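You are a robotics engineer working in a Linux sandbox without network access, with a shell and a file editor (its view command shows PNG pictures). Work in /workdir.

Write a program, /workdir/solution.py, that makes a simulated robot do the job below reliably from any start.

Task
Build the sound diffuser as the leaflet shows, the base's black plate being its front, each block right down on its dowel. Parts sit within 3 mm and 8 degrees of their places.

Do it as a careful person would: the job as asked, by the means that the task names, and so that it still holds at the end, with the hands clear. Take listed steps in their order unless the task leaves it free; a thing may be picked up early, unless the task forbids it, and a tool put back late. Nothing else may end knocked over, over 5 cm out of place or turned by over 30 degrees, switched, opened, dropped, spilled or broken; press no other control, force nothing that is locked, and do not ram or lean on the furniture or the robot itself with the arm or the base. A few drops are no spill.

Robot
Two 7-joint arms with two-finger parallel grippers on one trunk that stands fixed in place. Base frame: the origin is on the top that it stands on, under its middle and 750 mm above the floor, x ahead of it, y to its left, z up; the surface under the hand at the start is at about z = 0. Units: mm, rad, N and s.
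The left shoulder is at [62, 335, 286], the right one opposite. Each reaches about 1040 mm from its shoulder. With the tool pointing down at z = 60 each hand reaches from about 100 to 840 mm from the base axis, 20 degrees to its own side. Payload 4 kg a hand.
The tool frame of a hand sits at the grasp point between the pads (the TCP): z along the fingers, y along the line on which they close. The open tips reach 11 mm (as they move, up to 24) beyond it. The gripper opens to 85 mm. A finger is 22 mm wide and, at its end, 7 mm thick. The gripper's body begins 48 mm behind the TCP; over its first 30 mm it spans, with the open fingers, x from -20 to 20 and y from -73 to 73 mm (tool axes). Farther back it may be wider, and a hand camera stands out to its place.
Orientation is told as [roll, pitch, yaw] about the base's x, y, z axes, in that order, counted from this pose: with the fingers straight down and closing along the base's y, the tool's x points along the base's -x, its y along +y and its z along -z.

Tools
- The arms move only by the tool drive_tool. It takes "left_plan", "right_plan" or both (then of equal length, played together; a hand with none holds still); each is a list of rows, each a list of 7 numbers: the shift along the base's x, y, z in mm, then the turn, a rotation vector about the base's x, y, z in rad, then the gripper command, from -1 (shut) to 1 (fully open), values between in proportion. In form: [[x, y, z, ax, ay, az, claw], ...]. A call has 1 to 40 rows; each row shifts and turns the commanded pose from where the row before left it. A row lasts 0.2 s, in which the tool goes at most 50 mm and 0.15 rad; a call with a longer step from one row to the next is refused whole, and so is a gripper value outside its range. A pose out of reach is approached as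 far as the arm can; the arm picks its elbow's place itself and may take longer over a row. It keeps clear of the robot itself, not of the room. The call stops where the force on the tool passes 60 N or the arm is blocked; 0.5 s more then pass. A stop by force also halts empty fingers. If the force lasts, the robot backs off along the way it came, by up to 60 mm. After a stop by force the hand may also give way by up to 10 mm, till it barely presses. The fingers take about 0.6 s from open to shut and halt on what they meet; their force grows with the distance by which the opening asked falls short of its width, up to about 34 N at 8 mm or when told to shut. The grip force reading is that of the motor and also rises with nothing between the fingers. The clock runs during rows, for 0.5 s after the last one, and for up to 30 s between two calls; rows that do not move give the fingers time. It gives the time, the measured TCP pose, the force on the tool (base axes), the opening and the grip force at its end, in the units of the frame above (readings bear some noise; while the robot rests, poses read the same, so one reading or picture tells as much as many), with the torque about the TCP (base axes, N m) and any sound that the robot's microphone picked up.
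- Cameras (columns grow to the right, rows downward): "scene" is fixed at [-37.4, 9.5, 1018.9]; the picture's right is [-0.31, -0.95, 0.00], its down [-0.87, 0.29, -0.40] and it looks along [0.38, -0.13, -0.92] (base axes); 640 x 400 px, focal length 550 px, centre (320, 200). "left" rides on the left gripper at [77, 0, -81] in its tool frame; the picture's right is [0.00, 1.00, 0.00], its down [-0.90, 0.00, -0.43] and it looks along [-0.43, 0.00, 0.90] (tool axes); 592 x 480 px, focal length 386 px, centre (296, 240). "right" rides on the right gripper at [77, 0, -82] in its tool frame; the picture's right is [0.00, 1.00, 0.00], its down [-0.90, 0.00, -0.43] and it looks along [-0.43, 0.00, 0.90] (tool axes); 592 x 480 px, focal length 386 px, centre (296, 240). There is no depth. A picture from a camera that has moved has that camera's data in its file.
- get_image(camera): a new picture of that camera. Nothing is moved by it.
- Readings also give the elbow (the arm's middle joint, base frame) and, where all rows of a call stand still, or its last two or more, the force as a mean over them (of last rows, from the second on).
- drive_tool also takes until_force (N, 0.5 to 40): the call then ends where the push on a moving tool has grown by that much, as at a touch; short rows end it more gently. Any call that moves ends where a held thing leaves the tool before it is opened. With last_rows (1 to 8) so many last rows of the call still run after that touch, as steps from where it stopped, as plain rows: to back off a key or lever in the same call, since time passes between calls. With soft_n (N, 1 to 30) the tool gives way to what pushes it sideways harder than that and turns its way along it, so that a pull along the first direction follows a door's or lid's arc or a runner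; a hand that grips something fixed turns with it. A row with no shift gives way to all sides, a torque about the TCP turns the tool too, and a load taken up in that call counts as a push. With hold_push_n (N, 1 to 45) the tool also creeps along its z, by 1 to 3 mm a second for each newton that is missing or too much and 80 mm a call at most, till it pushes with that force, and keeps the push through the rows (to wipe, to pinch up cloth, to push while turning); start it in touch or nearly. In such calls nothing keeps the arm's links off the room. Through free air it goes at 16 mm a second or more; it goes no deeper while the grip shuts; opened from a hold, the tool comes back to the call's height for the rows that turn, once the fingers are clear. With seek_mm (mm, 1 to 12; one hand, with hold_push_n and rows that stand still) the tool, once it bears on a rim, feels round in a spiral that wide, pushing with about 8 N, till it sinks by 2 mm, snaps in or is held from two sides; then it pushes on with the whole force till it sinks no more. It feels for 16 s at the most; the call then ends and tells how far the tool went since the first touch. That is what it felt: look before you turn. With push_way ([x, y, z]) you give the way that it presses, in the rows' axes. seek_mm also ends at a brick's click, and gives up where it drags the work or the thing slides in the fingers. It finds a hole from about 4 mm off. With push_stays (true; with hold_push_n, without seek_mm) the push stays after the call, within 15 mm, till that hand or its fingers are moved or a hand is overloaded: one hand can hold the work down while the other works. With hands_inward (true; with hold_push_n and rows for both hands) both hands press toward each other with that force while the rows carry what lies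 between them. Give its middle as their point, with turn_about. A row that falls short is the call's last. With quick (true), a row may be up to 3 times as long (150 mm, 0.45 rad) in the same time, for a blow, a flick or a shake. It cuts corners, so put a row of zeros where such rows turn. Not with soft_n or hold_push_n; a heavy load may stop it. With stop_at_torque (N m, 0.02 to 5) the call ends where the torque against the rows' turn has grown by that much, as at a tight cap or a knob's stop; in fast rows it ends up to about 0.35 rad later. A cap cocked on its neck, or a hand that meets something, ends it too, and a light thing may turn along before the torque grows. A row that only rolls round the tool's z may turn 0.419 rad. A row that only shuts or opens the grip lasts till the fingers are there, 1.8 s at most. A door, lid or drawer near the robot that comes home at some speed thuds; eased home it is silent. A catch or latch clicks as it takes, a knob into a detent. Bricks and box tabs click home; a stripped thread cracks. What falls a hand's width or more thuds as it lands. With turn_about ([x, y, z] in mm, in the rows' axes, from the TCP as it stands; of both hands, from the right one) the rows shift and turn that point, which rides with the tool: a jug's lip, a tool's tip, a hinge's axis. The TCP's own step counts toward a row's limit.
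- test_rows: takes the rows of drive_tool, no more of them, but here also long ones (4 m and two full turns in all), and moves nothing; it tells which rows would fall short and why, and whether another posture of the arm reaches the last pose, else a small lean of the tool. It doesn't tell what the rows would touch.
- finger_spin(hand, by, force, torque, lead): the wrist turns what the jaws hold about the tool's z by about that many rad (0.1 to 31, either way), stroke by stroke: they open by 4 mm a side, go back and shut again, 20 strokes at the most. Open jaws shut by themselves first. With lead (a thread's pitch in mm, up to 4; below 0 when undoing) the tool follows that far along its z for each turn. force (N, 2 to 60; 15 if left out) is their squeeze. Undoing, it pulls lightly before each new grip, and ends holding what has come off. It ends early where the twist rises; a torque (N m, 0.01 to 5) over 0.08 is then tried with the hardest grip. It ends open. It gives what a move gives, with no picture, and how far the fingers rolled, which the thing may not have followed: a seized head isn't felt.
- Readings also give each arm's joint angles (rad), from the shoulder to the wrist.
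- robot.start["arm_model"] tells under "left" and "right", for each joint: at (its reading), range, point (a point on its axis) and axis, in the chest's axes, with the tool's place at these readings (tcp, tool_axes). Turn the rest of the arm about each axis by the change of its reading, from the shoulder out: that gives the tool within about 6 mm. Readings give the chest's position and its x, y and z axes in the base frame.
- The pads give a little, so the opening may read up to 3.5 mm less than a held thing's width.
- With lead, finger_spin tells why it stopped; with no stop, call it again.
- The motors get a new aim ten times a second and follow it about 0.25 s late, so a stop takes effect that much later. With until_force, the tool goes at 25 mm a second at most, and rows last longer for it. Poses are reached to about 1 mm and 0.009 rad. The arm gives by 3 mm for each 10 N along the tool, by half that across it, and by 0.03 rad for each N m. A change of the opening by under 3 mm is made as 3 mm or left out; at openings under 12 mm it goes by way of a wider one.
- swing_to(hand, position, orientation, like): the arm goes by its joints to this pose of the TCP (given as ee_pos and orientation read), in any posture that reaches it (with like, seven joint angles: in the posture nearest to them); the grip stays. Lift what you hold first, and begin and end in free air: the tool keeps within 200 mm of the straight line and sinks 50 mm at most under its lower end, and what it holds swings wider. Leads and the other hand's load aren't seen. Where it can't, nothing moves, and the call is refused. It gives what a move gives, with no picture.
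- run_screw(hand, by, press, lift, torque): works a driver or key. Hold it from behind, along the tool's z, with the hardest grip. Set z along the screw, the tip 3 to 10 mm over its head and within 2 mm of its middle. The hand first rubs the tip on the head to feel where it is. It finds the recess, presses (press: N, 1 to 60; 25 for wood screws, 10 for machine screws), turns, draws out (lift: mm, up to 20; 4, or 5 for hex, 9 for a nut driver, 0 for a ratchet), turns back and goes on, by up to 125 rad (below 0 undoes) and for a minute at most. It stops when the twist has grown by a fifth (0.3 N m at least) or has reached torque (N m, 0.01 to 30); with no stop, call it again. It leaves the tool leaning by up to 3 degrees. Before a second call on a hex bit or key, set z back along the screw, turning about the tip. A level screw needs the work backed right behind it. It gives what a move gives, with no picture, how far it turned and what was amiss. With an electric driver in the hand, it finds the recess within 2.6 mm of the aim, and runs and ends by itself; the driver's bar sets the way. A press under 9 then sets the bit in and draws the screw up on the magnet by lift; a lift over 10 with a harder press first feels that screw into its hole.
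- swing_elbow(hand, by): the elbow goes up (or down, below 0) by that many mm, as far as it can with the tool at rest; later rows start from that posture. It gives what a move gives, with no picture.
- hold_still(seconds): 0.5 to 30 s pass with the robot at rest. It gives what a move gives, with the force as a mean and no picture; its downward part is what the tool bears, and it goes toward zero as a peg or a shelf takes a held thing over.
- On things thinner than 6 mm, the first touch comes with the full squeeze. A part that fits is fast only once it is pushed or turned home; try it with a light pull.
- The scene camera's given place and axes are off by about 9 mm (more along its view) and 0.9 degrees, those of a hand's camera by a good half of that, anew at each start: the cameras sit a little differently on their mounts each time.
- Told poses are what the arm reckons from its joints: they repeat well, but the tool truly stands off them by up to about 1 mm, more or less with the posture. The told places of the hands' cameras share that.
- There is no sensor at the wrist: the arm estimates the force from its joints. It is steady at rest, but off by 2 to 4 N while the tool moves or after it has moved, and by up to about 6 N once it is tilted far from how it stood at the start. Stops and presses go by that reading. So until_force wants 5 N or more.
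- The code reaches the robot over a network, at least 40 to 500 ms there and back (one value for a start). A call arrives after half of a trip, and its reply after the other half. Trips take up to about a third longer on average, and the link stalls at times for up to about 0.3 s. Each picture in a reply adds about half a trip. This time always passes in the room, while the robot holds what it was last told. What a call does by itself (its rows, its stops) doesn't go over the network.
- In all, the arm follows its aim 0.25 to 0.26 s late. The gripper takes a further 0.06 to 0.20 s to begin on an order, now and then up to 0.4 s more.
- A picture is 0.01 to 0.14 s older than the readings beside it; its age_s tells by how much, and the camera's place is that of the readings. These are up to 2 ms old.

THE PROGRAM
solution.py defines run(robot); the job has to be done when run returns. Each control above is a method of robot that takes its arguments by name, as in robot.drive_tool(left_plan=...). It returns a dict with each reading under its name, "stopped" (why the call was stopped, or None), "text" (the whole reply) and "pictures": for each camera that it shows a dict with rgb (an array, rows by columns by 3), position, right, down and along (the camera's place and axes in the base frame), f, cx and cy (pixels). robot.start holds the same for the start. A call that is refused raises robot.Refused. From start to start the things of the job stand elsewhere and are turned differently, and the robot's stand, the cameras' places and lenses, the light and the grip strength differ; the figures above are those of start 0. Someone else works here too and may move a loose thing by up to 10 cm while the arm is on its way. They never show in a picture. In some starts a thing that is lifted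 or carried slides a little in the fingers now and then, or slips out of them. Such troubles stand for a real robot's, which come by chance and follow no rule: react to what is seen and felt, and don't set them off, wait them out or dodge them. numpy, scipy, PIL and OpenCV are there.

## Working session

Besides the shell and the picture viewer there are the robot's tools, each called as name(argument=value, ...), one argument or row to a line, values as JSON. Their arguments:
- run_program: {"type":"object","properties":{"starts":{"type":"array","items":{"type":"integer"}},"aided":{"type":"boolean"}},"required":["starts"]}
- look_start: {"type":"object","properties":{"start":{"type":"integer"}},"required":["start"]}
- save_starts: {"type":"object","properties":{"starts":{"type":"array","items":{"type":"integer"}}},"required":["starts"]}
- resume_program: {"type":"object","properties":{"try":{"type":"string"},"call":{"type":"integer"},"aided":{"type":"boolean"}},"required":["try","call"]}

Start 0 reads:
t: 0.0
left_ee_pos: [460.2, -16.3, 358.5]
left_orientation: [0.004, 0.002, 0.002]
left_ft_force: [0.0, 0.0, 0.0]
left_ft_torque: [0.0, 0.0, 0.0]
left_gripper_width: 85.2
left_gripper_force: 0.0
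left_joint angles: [0.377, 0.639, -0.771, 0.944, 0.433, 1.7, 2.157]
left_elbow: [293.0, 246.0, 625.9]
right_ee_pos: [418.8, -525.2, 271.4]
right_orientation: [0.0, -0.002, 0.002]
right_ft_force: [0.0, 0.0, 0.0]
right_ft_torque: [0.0, 0.0, 0.0]
right_gripper_width: 85.2
right_gripper_force: 0.1
right_joint angles: [-0.023, 0.298, 0.634, 1.674, -0.187, 1.23, -2.442]
right_elbow: [187.1, -340.0, 687.0]
chest position: [0.0, 0.1, 285.9]
chest axes: [[1.0, 0.0, 0.0], [0.0, 1.0, 0.0], [0.0, 0.0, 1.0]]
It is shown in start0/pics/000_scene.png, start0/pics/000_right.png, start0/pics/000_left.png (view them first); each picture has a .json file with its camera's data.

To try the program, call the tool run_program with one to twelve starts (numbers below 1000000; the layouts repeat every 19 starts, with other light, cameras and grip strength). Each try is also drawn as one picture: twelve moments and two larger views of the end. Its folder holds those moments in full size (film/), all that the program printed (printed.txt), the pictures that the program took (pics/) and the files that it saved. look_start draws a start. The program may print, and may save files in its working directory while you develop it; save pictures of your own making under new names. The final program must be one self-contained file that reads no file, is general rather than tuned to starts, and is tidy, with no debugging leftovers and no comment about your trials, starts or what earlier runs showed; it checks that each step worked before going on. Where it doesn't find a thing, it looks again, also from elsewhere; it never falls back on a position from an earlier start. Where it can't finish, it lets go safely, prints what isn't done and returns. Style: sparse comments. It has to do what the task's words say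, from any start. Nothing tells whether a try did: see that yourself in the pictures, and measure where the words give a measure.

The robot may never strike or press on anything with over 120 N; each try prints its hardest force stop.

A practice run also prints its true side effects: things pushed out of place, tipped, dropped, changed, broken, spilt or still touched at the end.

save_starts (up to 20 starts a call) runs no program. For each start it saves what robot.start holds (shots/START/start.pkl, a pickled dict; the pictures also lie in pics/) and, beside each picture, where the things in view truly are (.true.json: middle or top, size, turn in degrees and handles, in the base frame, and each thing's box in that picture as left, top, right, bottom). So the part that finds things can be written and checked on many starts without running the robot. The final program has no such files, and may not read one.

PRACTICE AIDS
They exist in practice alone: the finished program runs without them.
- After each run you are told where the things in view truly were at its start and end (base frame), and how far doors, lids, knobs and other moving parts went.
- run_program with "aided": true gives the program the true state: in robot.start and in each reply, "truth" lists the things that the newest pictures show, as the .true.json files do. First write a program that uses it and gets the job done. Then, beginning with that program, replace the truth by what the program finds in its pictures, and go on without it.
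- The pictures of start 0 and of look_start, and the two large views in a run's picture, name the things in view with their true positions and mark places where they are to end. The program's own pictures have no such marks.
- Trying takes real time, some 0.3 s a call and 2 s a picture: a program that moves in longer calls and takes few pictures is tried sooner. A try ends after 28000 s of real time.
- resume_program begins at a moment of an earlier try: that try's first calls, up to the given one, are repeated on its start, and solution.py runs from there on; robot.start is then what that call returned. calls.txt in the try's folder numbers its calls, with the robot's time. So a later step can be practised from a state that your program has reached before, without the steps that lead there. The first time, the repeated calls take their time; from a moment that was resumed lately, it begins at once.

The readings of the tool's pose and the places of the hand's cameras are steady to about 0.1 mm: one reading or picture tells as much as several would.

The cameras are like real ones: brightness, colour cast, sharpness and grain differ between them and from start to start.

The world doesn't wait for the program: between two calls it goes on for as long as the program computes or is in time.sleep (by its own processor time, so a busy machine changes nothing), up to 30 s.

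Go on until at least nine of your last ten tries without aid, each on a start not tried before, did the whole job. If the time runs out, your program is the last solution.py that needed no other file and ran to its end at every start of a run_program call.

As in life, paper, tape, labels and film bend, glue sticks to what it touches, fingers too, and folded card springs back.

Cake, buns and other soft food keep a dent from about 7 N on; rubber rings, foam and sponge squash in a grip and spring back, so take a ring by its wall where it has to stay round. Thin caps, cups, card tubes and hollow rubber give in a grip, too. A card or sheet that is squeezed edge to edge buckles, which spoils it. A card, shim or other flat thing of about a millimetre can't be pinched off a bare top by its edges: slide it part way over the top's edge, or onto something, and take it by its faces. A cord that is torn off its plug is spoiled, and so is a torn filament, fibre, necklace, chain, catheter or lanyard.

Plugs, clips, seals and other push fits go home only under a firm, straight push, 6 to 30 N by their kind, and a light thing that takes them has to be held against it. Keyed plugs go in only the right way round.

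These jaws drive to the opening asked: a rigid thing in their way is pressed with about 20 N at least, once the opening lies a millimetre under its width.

```bash
cd /workdir; ls -laR . | head -50; for f in start0/pics/*.json; do echo $f; cat $f; echo; done; nproc; free -g; python3 -c "import numpy, scipy, cv2, PIL; print(numpy.__version__, scipy.__version__, cv2.__version__, PIL.__version__)"
```

```text
.:
total 16
drwxr-xr-x  4 agent agent 4096 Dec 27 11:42 .
drwxr-xr-x 22 root  root  4096 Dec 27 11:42 ..
drwxr-xr-x  2 agent agent 4096 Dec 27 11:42 pics
drwxr-xr-x  3 agent agent 4096 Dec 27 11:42 start0

./pics:
total 8
drwxr-xr-x 2 agent agent 4096 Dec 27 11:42 .
drwxr-xr-x 4 agent agent 4096 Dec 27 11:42 ..

./start0:
total 12
drwxr-xr-x 3 agent agent 4096 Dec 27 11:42 .
drwxr-xr-x 4 agent agent 4096 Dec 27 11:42 ..
drwxr-xr-x 2 agent agent 4096 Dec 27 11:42 pics

./start0/pics:
total 1052
drwxr-xr-x 2 agent agent   4096 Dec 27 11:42 .
drwxr-xr-x 3 agent agent   4096 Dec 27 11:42 ..
-rw-r--r-- 1 agent agent    191 Jan  1  1970 000_left.json
-rw-r--r-- 1 agent agent 356607 Jan  1  1970 000_left.png
-rw-r--r-- 1 agent agent    192 Jan  1  1970 000_right.json
-rw-r--r-- 1 agent agent 323429 Jan  1  1970 000_right.png
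-rw-r--r-- 1 agent agent    194 Jan  1  1970 000_scene.json
-rw-r--r-- 1 agent agent 369634 Jan  1  1970 000_scene.png
start0/pics/000_left.json
{"position": [382.7, -16.3, 440.9], "right": [-0.002, 1.0, 0.0032], "down": [0.9032, 0.0004, 0.4293], "along": [0.4293, 0.0037, -0.9032], "f": 385.5, "cx": 296.0, "cy": 240.0, "age_s": 0.106}
start0/pics/000_right.json
{"position": [341.4, -524.5, 353.6], "right": [-0.002, 1.0, 0.0003], "down": [0.9019, 0.0017, 0.4319], "along": [0.4319, 0.0011, -0.9019], "f": 385.5, "cx": 296.0, "cy": 240.0, "age_s": 0.112}
start0/pics/000_scene.json
{"position": [-37.4, 9.5, 1018.9], "right": [-0.3137, -0.9495, 0.0], "down": [-0.8706, 0.2877, -0.3991], "along": [0.379, -0.1252, -0.9169], "f": 549.5, "cx": 320.0, "cy": 200.0, "age_s": 0.117}
2
               total        used        free      shared  buff/cache   available
Mem:               3           0           3           0           0           3
Swap:              0           0           0
2.3.5 1.16.1 4.12.0 12.3.0
```

View /workdir/start0/pics/000_scene.png

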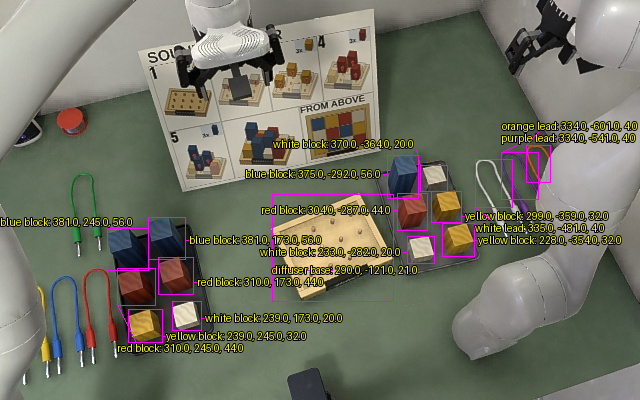

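View /workdir/start0/pics/000_left.png

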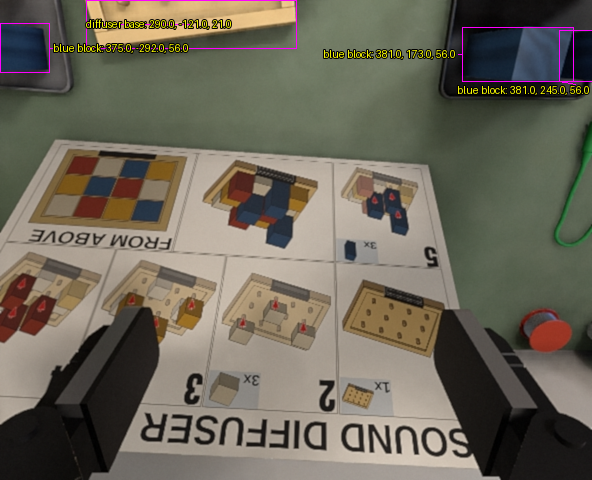

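View /workdir/start0/pics/000_right.png

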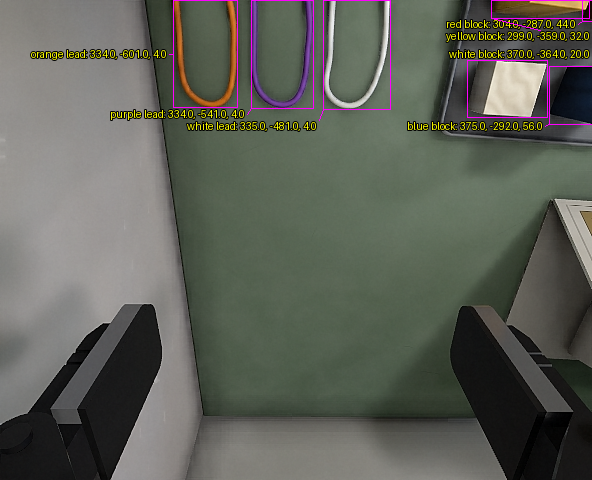

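save_starts(
  starts=[0,1,2,3,4,5,6,7,8,9,10,11,12,13,14,15,16,17,18],
)

```text
shots/0: start.pkl, pics/000_scene.true.json, pics/000_right.true.json, pics/000_left.true.json
shots/1: start.pkl, pics/000_scene.true.json, pics/000_right.true.json, pics/000_left.true.json
shots/2: start.pkl, pics/000_scene.true.json, pics/000_right.true.json, pics/000_left.true.json
shots/3: start.pkl, pics/000_scene.true.json, pics/000_right.true.json, pics/000_left.true.json
shots/4: start.pkl, pics/000_scene.true.json, pics/000_right.true.json, pics/000_left.true.json
shots/5: start.pkl, pics/000_scene.true.json, pics/000_right.true.json, pics/000_left.true.json
shots/6: start.pkl, pics/000_scene.true.json, pics/000_right.true.json, pics/000_left.true.json
shots/7: start.pkl, pics/000_scene.true.json, pics/000_right.true.json, pics/000_left.true.json
shots/8: start.pkl, pics/000_scene.true.json, pics/000_right.true.json, pics/000_left.true.json
shots/9: start.pkl, pics/000_scene.true.json, pics/000_right.true.json, pics/000_left.true.json
shots/10: start.pkl, pics/000_scene.true.json, pics/000_right.true.json, pics/000_left.true.json
shots/11: start.pkl, pics/000_scene.true.json, pics/000_right.true.json, pics/000_left.true.json
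shots/12: start.pkl, pics/000_scene.true.json, pics/000_right.true.json, pics/000_left.true.json
shots/13: start.pkl, pics/000_scene.true.json, pics/000_right.true.json, pics/000_left.true.json
shots/14: start.pkl, pics/000_scene.true.json, pics/000_right.true.json, pics/000_left.true.json
shots/15: start.pkl, pics/000_scene.true.json, pics/000_right.true.json, pics/000_left.true.json
shots/16: start.pkl, pics/000_scene.true.json, pics/000_right.true.json, pics/000_left.true.json
shots/17: start.pkl, pics/000_scene.true.json, pics/000_right.true.json, pics/000_left.true.json
shots/18: start.pkl, pics/000_scene.true.json, pics/000_right.true.json, pics/000_left.true.json
```

```bash
cd /workdir; ls -R shots/0; cat shots/0/pics/000_scene.true.json; echo; python3 -c "
import pickle
s=pickle.load(open('shots/0/start.pkl','rb'))
for k,v in s.items():
    if k=='pictures':
        for c,p in v.items(): print(c,{a:(b if a!='rgb' else b.shape) for a,b in p.items()})
    else: print(k,':',v)
"
```

```text
shots/0:
pics
start.pkl

shots/0/pics:
000_left.json
000_left.png
000_left.true.json
000_right.json
000_right.png
000_right.true.json
000_scene.json
000_scene.png
000_scene.true.json
{"time_s": 0.0, "things": [{"name": "diffuser base", "centre": [290.0, -121.0, 21.0], "size": [188.0, 150.0, 42.0], "yaw": -83.0, "tilt": 0, "foot_top_z": [0.0, 42.0], "box": [272, 194, 393, 301]}, {"name": "yellow block", "centre": [239.0, 245.0, 32.0], "size": [38.0, 38.0, 56.0], "yaw": -88.0, "tilt": 0, "foot_top_z": [4.0, 60.0], "box": [128, 309, 162, 342]}, {"name": "blue block", "centre": [381.0, 245.0, 56.0], "size": [38.0, 38.0, 104.0], "yaw": -90.0, "tilt": 0, "foot_top_z": [4.0, 108.0], "box": [107, 228, 148, 270]}, {"name": "white block", "centre": [233.0, -282.0, 20.0], "size": [38.0,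 38.0, 32.0], "yaw": -96.0, "tilt": 0, "foot_top_z": [4.0, 36.0], "box": [407, 236, 434, 263]}, {"name": "red block", "centre": [310.0, 245.0, 44.0], "size": [38.0, 38.0, 80.0], "yaw": -87.0, "tilt": 0, "foot_top_z": [4.0, 84.0], "box": [117, 268, 155, 305]}, {"name": "white block", "centre": [239.0, 173.0, 20.0], "size": [38.0, 38.0, 32.0], "yaw": -89.0, "tilt": 0, "foot_top_z": [4.0, 36.0], "box": [172, 301, 201, 330]}, {"name": "red block", "centre": [304.0, -287.0, 44.0], "size": [38.0, 38.0, 80.0], "yaw": -95.0, "tilt": 0, "foot_top_z": [4.0, 84.0], "box": [397, 193, 427, 230]}, {"name": "blue block", "centre": [375.0, -292.0, 56.0], "size": [38.0, 38.0, 104.0], "yaw": -97.0, "tilt": 0, "foot_top_z": [4.0, 108.0], "box": [387, 155, 418, 198]}, {"name": "yellow block", "centre": [228.0, -354.0, 32.0], "size": [38.0, 38.0, 56.0], "yaw": -92.0, "tilt": 0, "foot_top_z": [4.0, 60.0], "box": [442, 223, 474, 256]}, {"name": "blue block", "centre": [381.0, 173.0, 56.0], "size": [38.0, 38.0, 104.0], "yaw": -90.0, "tilt": 0, "foot_top_z": [4.0, 108.0], "box": [148, 217, 185, 259]}, {"name": "yellow block", "centre": [299.0, -359.0, 32.0], "size": [38.0, 38.0, 56.0], "yaw": -96.0, "tilt": 0, "foot_top_z": [4.0, 60.0], "box": [431, 191, 461, 222]}, {"name": "red block", "centre": [310.0, 173.0, 44.0], "size": [38.0, 38.0, 80.0], "yaw": -87.0, "tilt": 0, "foot_top_z": [4.0, 84.0], "box": [158, 257, 193, 294]}, {"name": "white block", "centre": [370.0, -364.0, 20.0], "size": [38.0, 38.0, 32.0], "yaw": -93.0, "tilt": 0, "foot_top_z": [4.0, 36.0], "box": [420, 165, 447, 191]}, {"name": "purple lead", "centre": [334.0, -541.0, 4.0], "corners": [[381.0, -530.0, 2.0], [277.0, -521.0, 7.0], [277.0, -561.0, 7.0], [379.0, -557.0, 2.0]], "top_z": 7.0, "box": [501, 152, 538, 199]}, {"name":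 "white lead", "centre": [335.0, -481.0, 4.0], "corners": [[380.0, -471.0, 2.0], [277.0, -461.0, 7.0], [277.0, -501.0, 7.0], [380.0, -498.0, 2.0]], "top_z": 7.0, "box": [475, 159, 512, 207]}, {"name": "orange lead", "centre": [334.0, -601.0, 4.0], "corners": [[381.0, -590.0, 2.0], [277.0, -581.0, 7.0], [277.0, -621.0, 7.0], [379.0, -617.0, 2.0]], "top_z": 7.0, "box": [526, 145, 550, 182]}]}
stopped : None
text : t: 0.0
left_ee_pos: [460.2, -16.3, 358.5]
left_orientation: [0.004, 0.002, 0.002]
left_ft_force: [0.0, 0.0, 0.0]
left_ft_torque: [0.0, 0.0, 0.0]
left_gripper_width: 85.2
left_gripper_force: 0.0
left_joint angles: [0.377, 0.639, -0.771, 0.944, 0.433, 1.7, 2.157]
left_elbow: [293.0, 246.0, 625.9]
right_ee_pos: [418.8, -525.2, 271.4]
right_orientation: [0.0, -0.002, 0.002]
right_ft_force: [0.0, 0.0, 0.0]
right_ft_torque: [0.0, 0.0, 0.0]
right_gripper_width: 85.2
right_gripper_force: 0.1
right_joint angles: [-0.023, 0.298, 0.634, 1.674, -0.187, 1.23, -2.442]
right_elbow: [187.1, -340.0, 687.0]
chest position: [0.0, 0.1, 285.9]
chest axes: [[1.0, 0.0, 0.0], [0.0, 1.0, 0.0], [0.0, 0.0, 1.0]]
t : 0.0
left_ee_pos : [460.2, -16.3, 358.5]
left_orientation : [0.004, 0.002, 0.002]
left_ft_force : [0.0, 0.0, 0.0]
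left_ft_torque : [0.0, 0.0, 0.0]
left_gripper_width : 85.2
left_gripper_force : 0.0
left_joint angles : [0.377, 0.639, -0.771, 0.944, 0.433, 1.7, 2.157]
left_elbow : [293.0, 246.0, 625.9]
right_ee_pos : [418.8, -525.2, 271.4]
right_orientation : [0.0, -0.002, 0.002]
right_ft_force : [0.0, 0.0, 0.0]
right_ft_torque : [0.0, 0.0, 0.0]
right_gripper_width : 85.2
right_gripper_force : 0.1
right_joint angles : [-0.023, 0.298, 0.634, 1.674, -0.187, 1.23, -2.442]
right_elbow : [187.1, -340.0, 687.0]
chest position : [0.0, 0.1, 285.9]
chest axes : [[1.0, 0.0, 0.0], [0.0, 1.0, 0.0], [0.0, 0.0, 1.0]]
scene {'position': array([ -37.4,    9.5, 1018.9]), 'right': array([-0.3137, -0.9495,  0.    ]), 'down': array([-0.8706,  0.2877, -0.3991]), 'along': array([ 0.379 , -0.1252, -0.9169]), 'f': 549.5, 'cx': 320.0, 'cy': 200.0, 'age_s': 0.117, 'rgb': (400, 640, 3)}
right {'position': array([ 341.4, -524.5,  353.6]), 'right': array([-2.e-03,  1.e+00,  3.e-04]), 'down': array([0.9019, 0.0017, 0.4319]), 'along': array([ 0.4319,  0.0011, -0.9019]), 'f': 385.5, 'cx': 296.0, 'cy': 240.0, 'age_s': 0.112, 'rgb': (480, 592, 3)}
left {'position': array([382.7, -16.3, 440.9]), 'right': array([-0.002 ,  1.    ,  0.0032]), 'down': array([9.032e-01, 4.000e-04, 4.293e-01]), 'along': array([ 0.4293,  0.0037, -0.9032]), 'f': 385.5, 'cx': 296.0, 'cy': 240.0, 'age_s': 0.106, 'rgb': (480, 592, 3)}
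arm_model : {'left': {'at': [0.37751, 0.63897, -0.77144, 0.94352, 0.43284, 1.69908, 2.15775], 'range': [[-3.05433, 3.05433], [-2.19911, 2.19911], [-3.05433, 3.05433], [0.03491, 2.53073], [-3.05433, 3.05433], [-2.04204, 2.04204], [-3.05433, 3.05433]], 'point': [[60.0, 330.0, -128.3], [62.0, 335.0, 0.0], [181.0, 294.7, 168.9], [292.6, 245.5, 340.4], [402.3, 70.5, 369.1], [460.5, -17.0, 382.4], [460.1, -16.7, 214.9]], 'axis': [[0.0, 0.0, -1.0], [0.3685, 0.9296, 0.0], [0.5544, -0.2198, 0.8027], [0.7844, 0.4601, -0.4158], [0.5505, -0.8254, 0.125], [0.8319, 0.5549, 0.0003], [-0.0014, 0.0026, -1.0]], 'slides': [False, False, False, False, False, False, False], 'tcp': [459.9, -16.3, 72.9], 'tool_axes': [[-1.0, -0.0013, 0.0014], [-0.0013, 1.0, 0.0026], [-0.0014, 0.0026, -1.0]]}, 'right': {'at': [-0.02304, 0.29845, 0.63425, 1.6729, -0.1864, 1.22976, -2.44189], 'range': [[-3.05433, 3.05433], [-2.19911, 2.19911], [-3.05433, 3.05433], [0.03491, 2.53073], [-3.05433, 3.05433], [-2.04204, 2.04204], [-3.05433, 3.05433]], 'point': [[60.0, -330.0, -128.3], [59.9, -335.4, 0.0], [121.6, -343.2, 201.1], [187.1, -339.5, 401.1], [341.4, -460.8, 330.6], [418.0, -524.9, 295.3], [418.4, -524.9, 127.8]], 'axis': [[0.0, 0.0, 1.0], [0.023, 0.9997, 0.0], [-0.2939, 0.0068, -0.9558], [0.5847, 0.7923, -0.1742], [-0.7222, 0.6062, 0.3331], [0.6431, 0.7658, 0.0006], [-0.0015, 0.0005, 1.0]], 'slides': [False, False, False, False, False, False, False], 'tcp': [418.6, -525.0, -14.2], 'tool_axes': [[-1.0, -0.0011, -0.0015], [-0.0011, 1.0, -0.0005], [0.0015, -0.0005, -1.0]]}}
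```

```bash
cd /workdir; mkdir -p dev; python3 -c "
import pickle,numpy as np
from PIL import Image, ImageDraw
for name,rng in (('a',range(0,6)),('b',range(6,12)),('c',range(12,18)),('d',range(18,19))):
    im=Image.new('RGB',(1280,1200))
    for i,s in enumerate(rng):
        d=pickle.load(open(f'shots/{s}/start.pkl','rb'))
        p=Image.fromarray(d['pictures']['scene']['rgb'])
        ImageDraw.Draw(p).text((5,5),str(s),fill=(255,0,0))
        im.paste(p,((i%2)*640,(i//2)*400))
    im.save(f'dev/m_{name}.png')
"
```

```text
(no output)
```

View /workdir/dev/m_a.png

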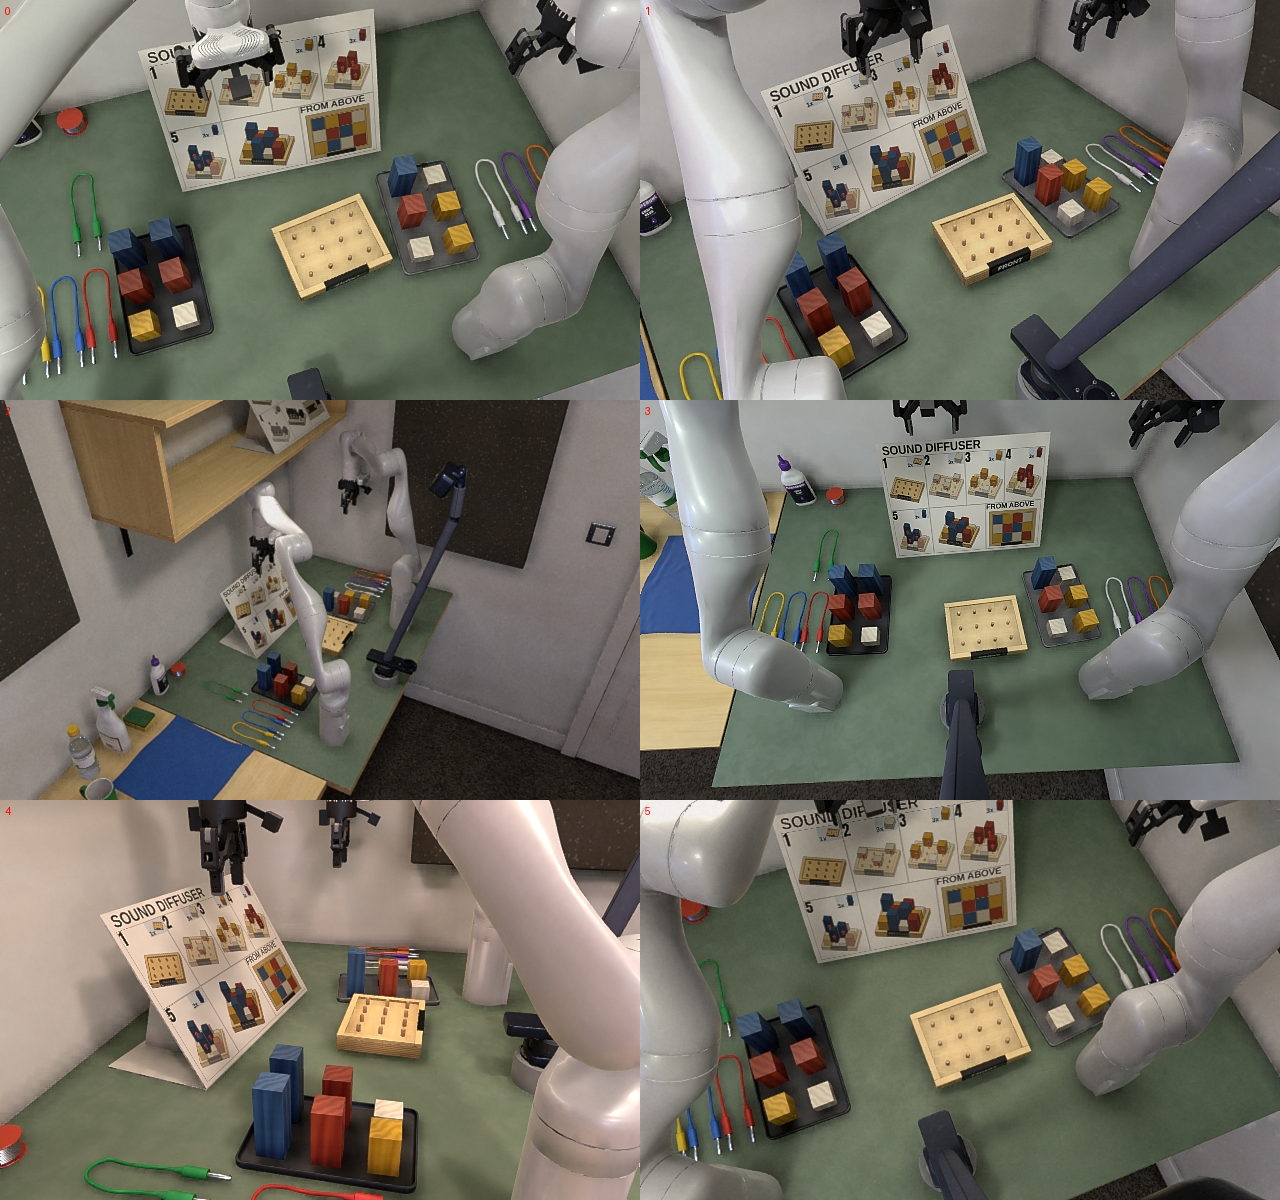

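View /workdir/dev/m_b.png

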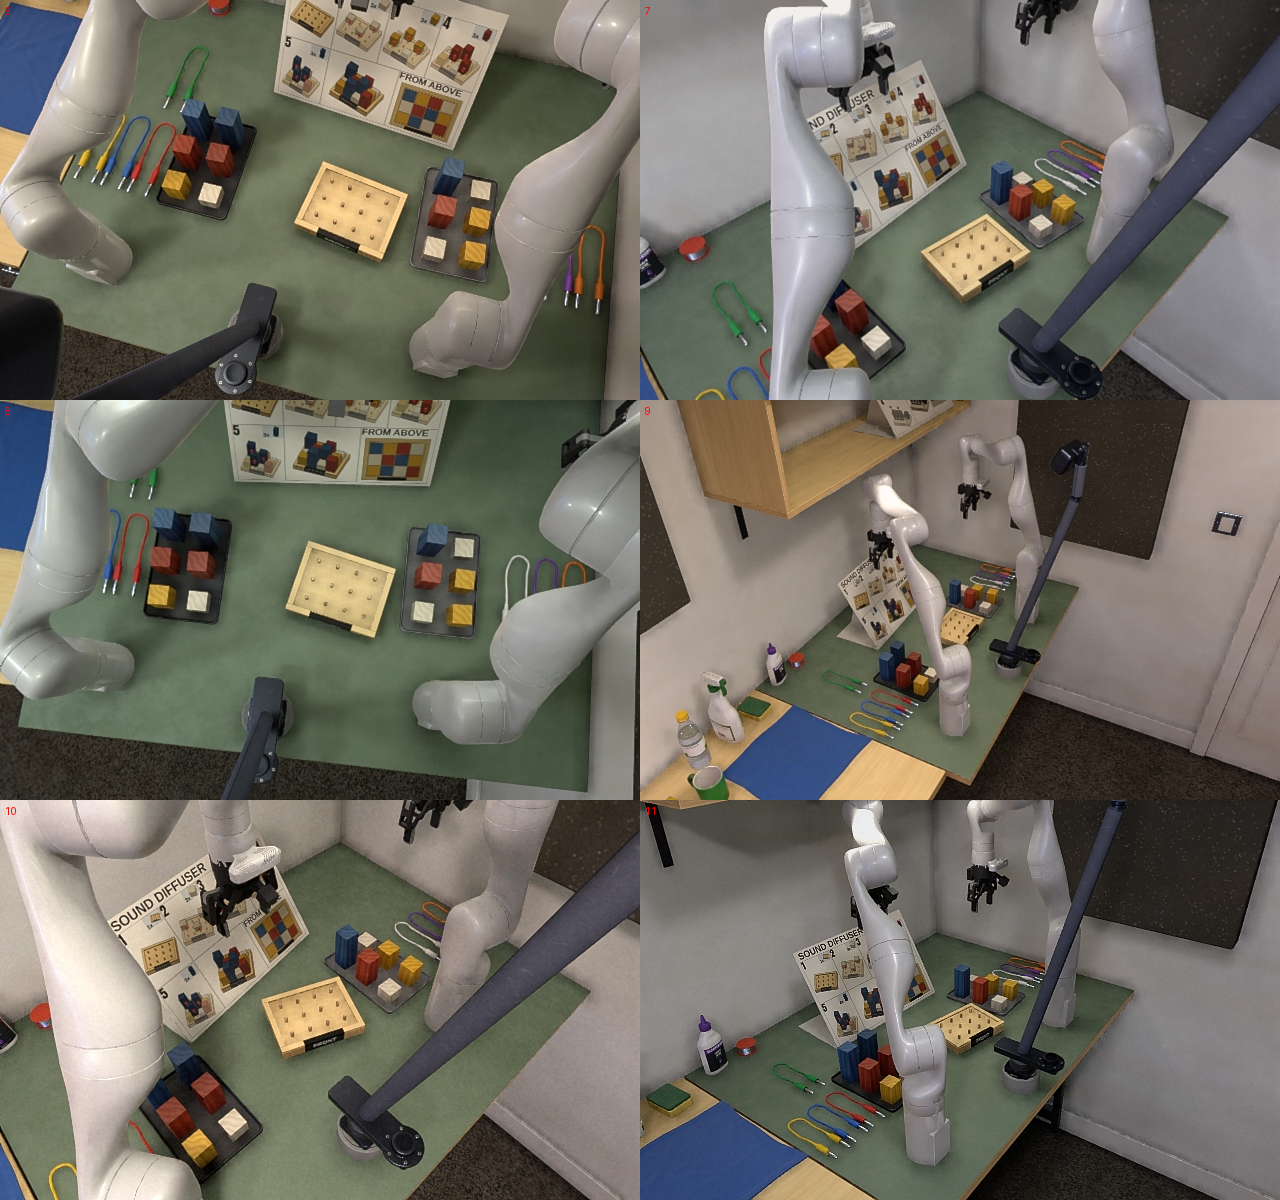

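View /workdir/dev/m_c.png

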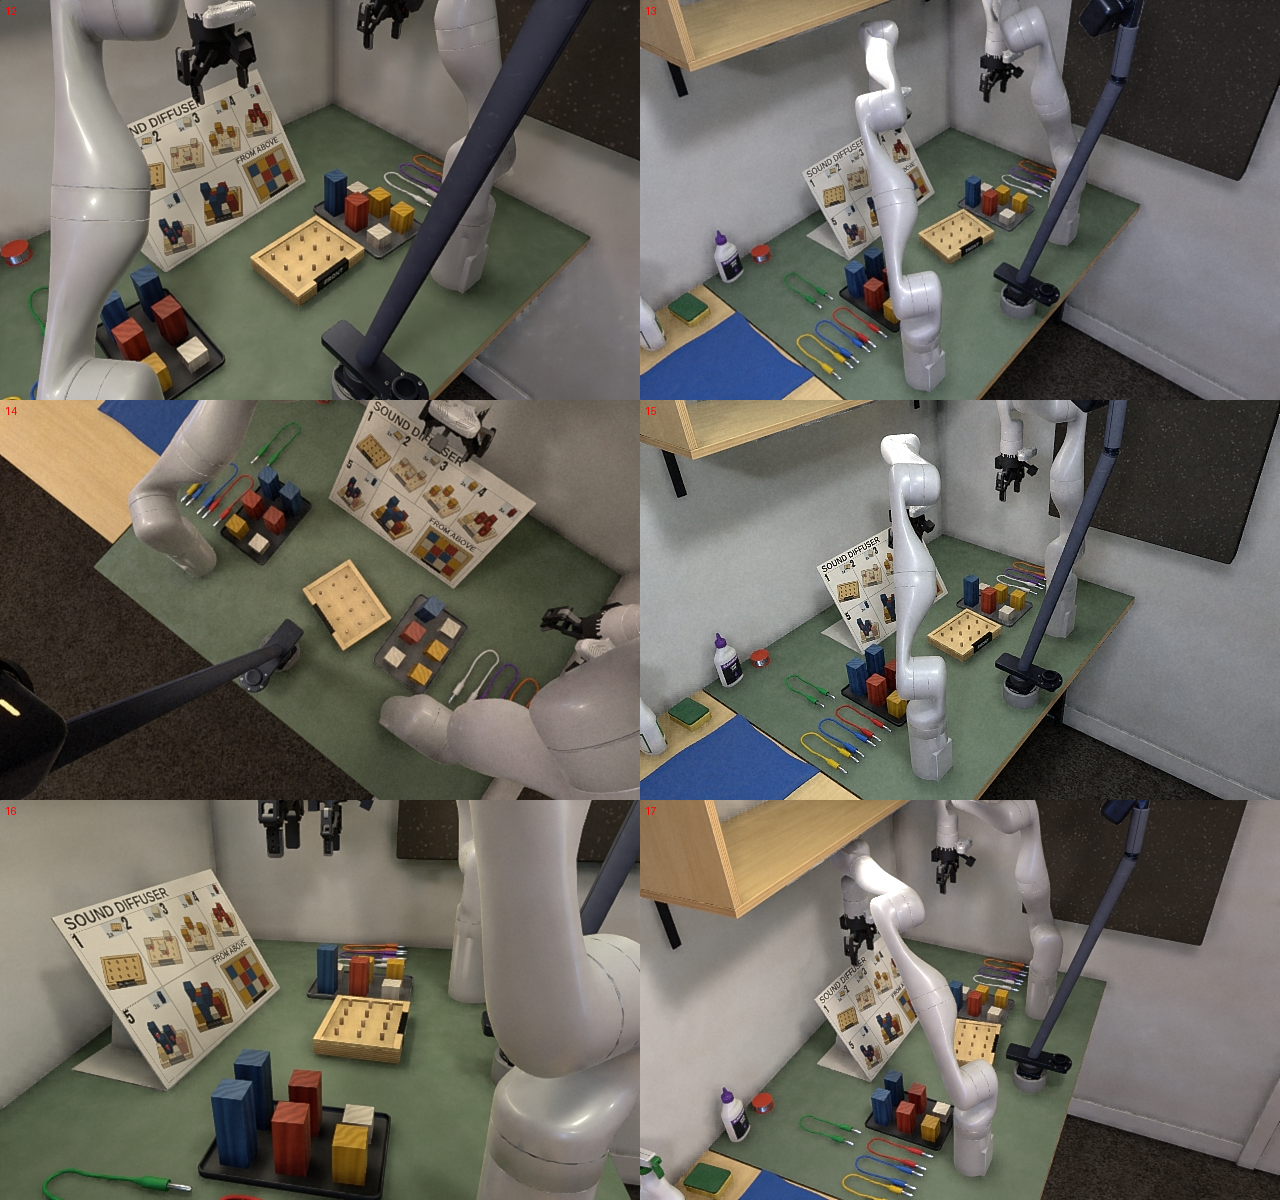

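look_start(
  start=1,
)

```text
t: 0.0
left_ee_pos: [459.6, -20.3, 358.3]
left_orientation: [0.0, 0.0, 0.0]
left_ft_force: [0.0, 0.0, 0.0]
left_ft_torque: [0.0, 0.0, 0.0]
left_gripper_width: 85.3
left_gripper_force: 0.0
left_joint angles: [0.452, 0.604, -0.59, 0.942, 0.323, 1.672, 2.22]
left_elbow: [275.2, 233.1, 633.9]
right_ee_pos: [419.0, -466.9, 272.6]
right_orientation: [0.0, 0.0, 0.0]
right_ft_force: [0.0, 0.0, 0.0]
right_ft_torque: [0.0, 0.0, 0.0]
right_gripper_width: 85.3
right_gripper_force: 0.1
right_joint angles: [0.387, 0.295, 0.984, 1.749, -0.26, 1.236, -2.478]
right_elbow: [181.0, -289.9, 686.9]
chest position: [0.1, -0.2, 285.9]
chest axes: [[1.0, 0.0, 0.0], [0.0, 1.0, 0.0], [0.0, 0.0, 1.0]]
pictures: runs/002_start1/pics/000_scene.png, runs/002_start1/pics/000_right.png, runs/002_start1/pics/000_left.png
```

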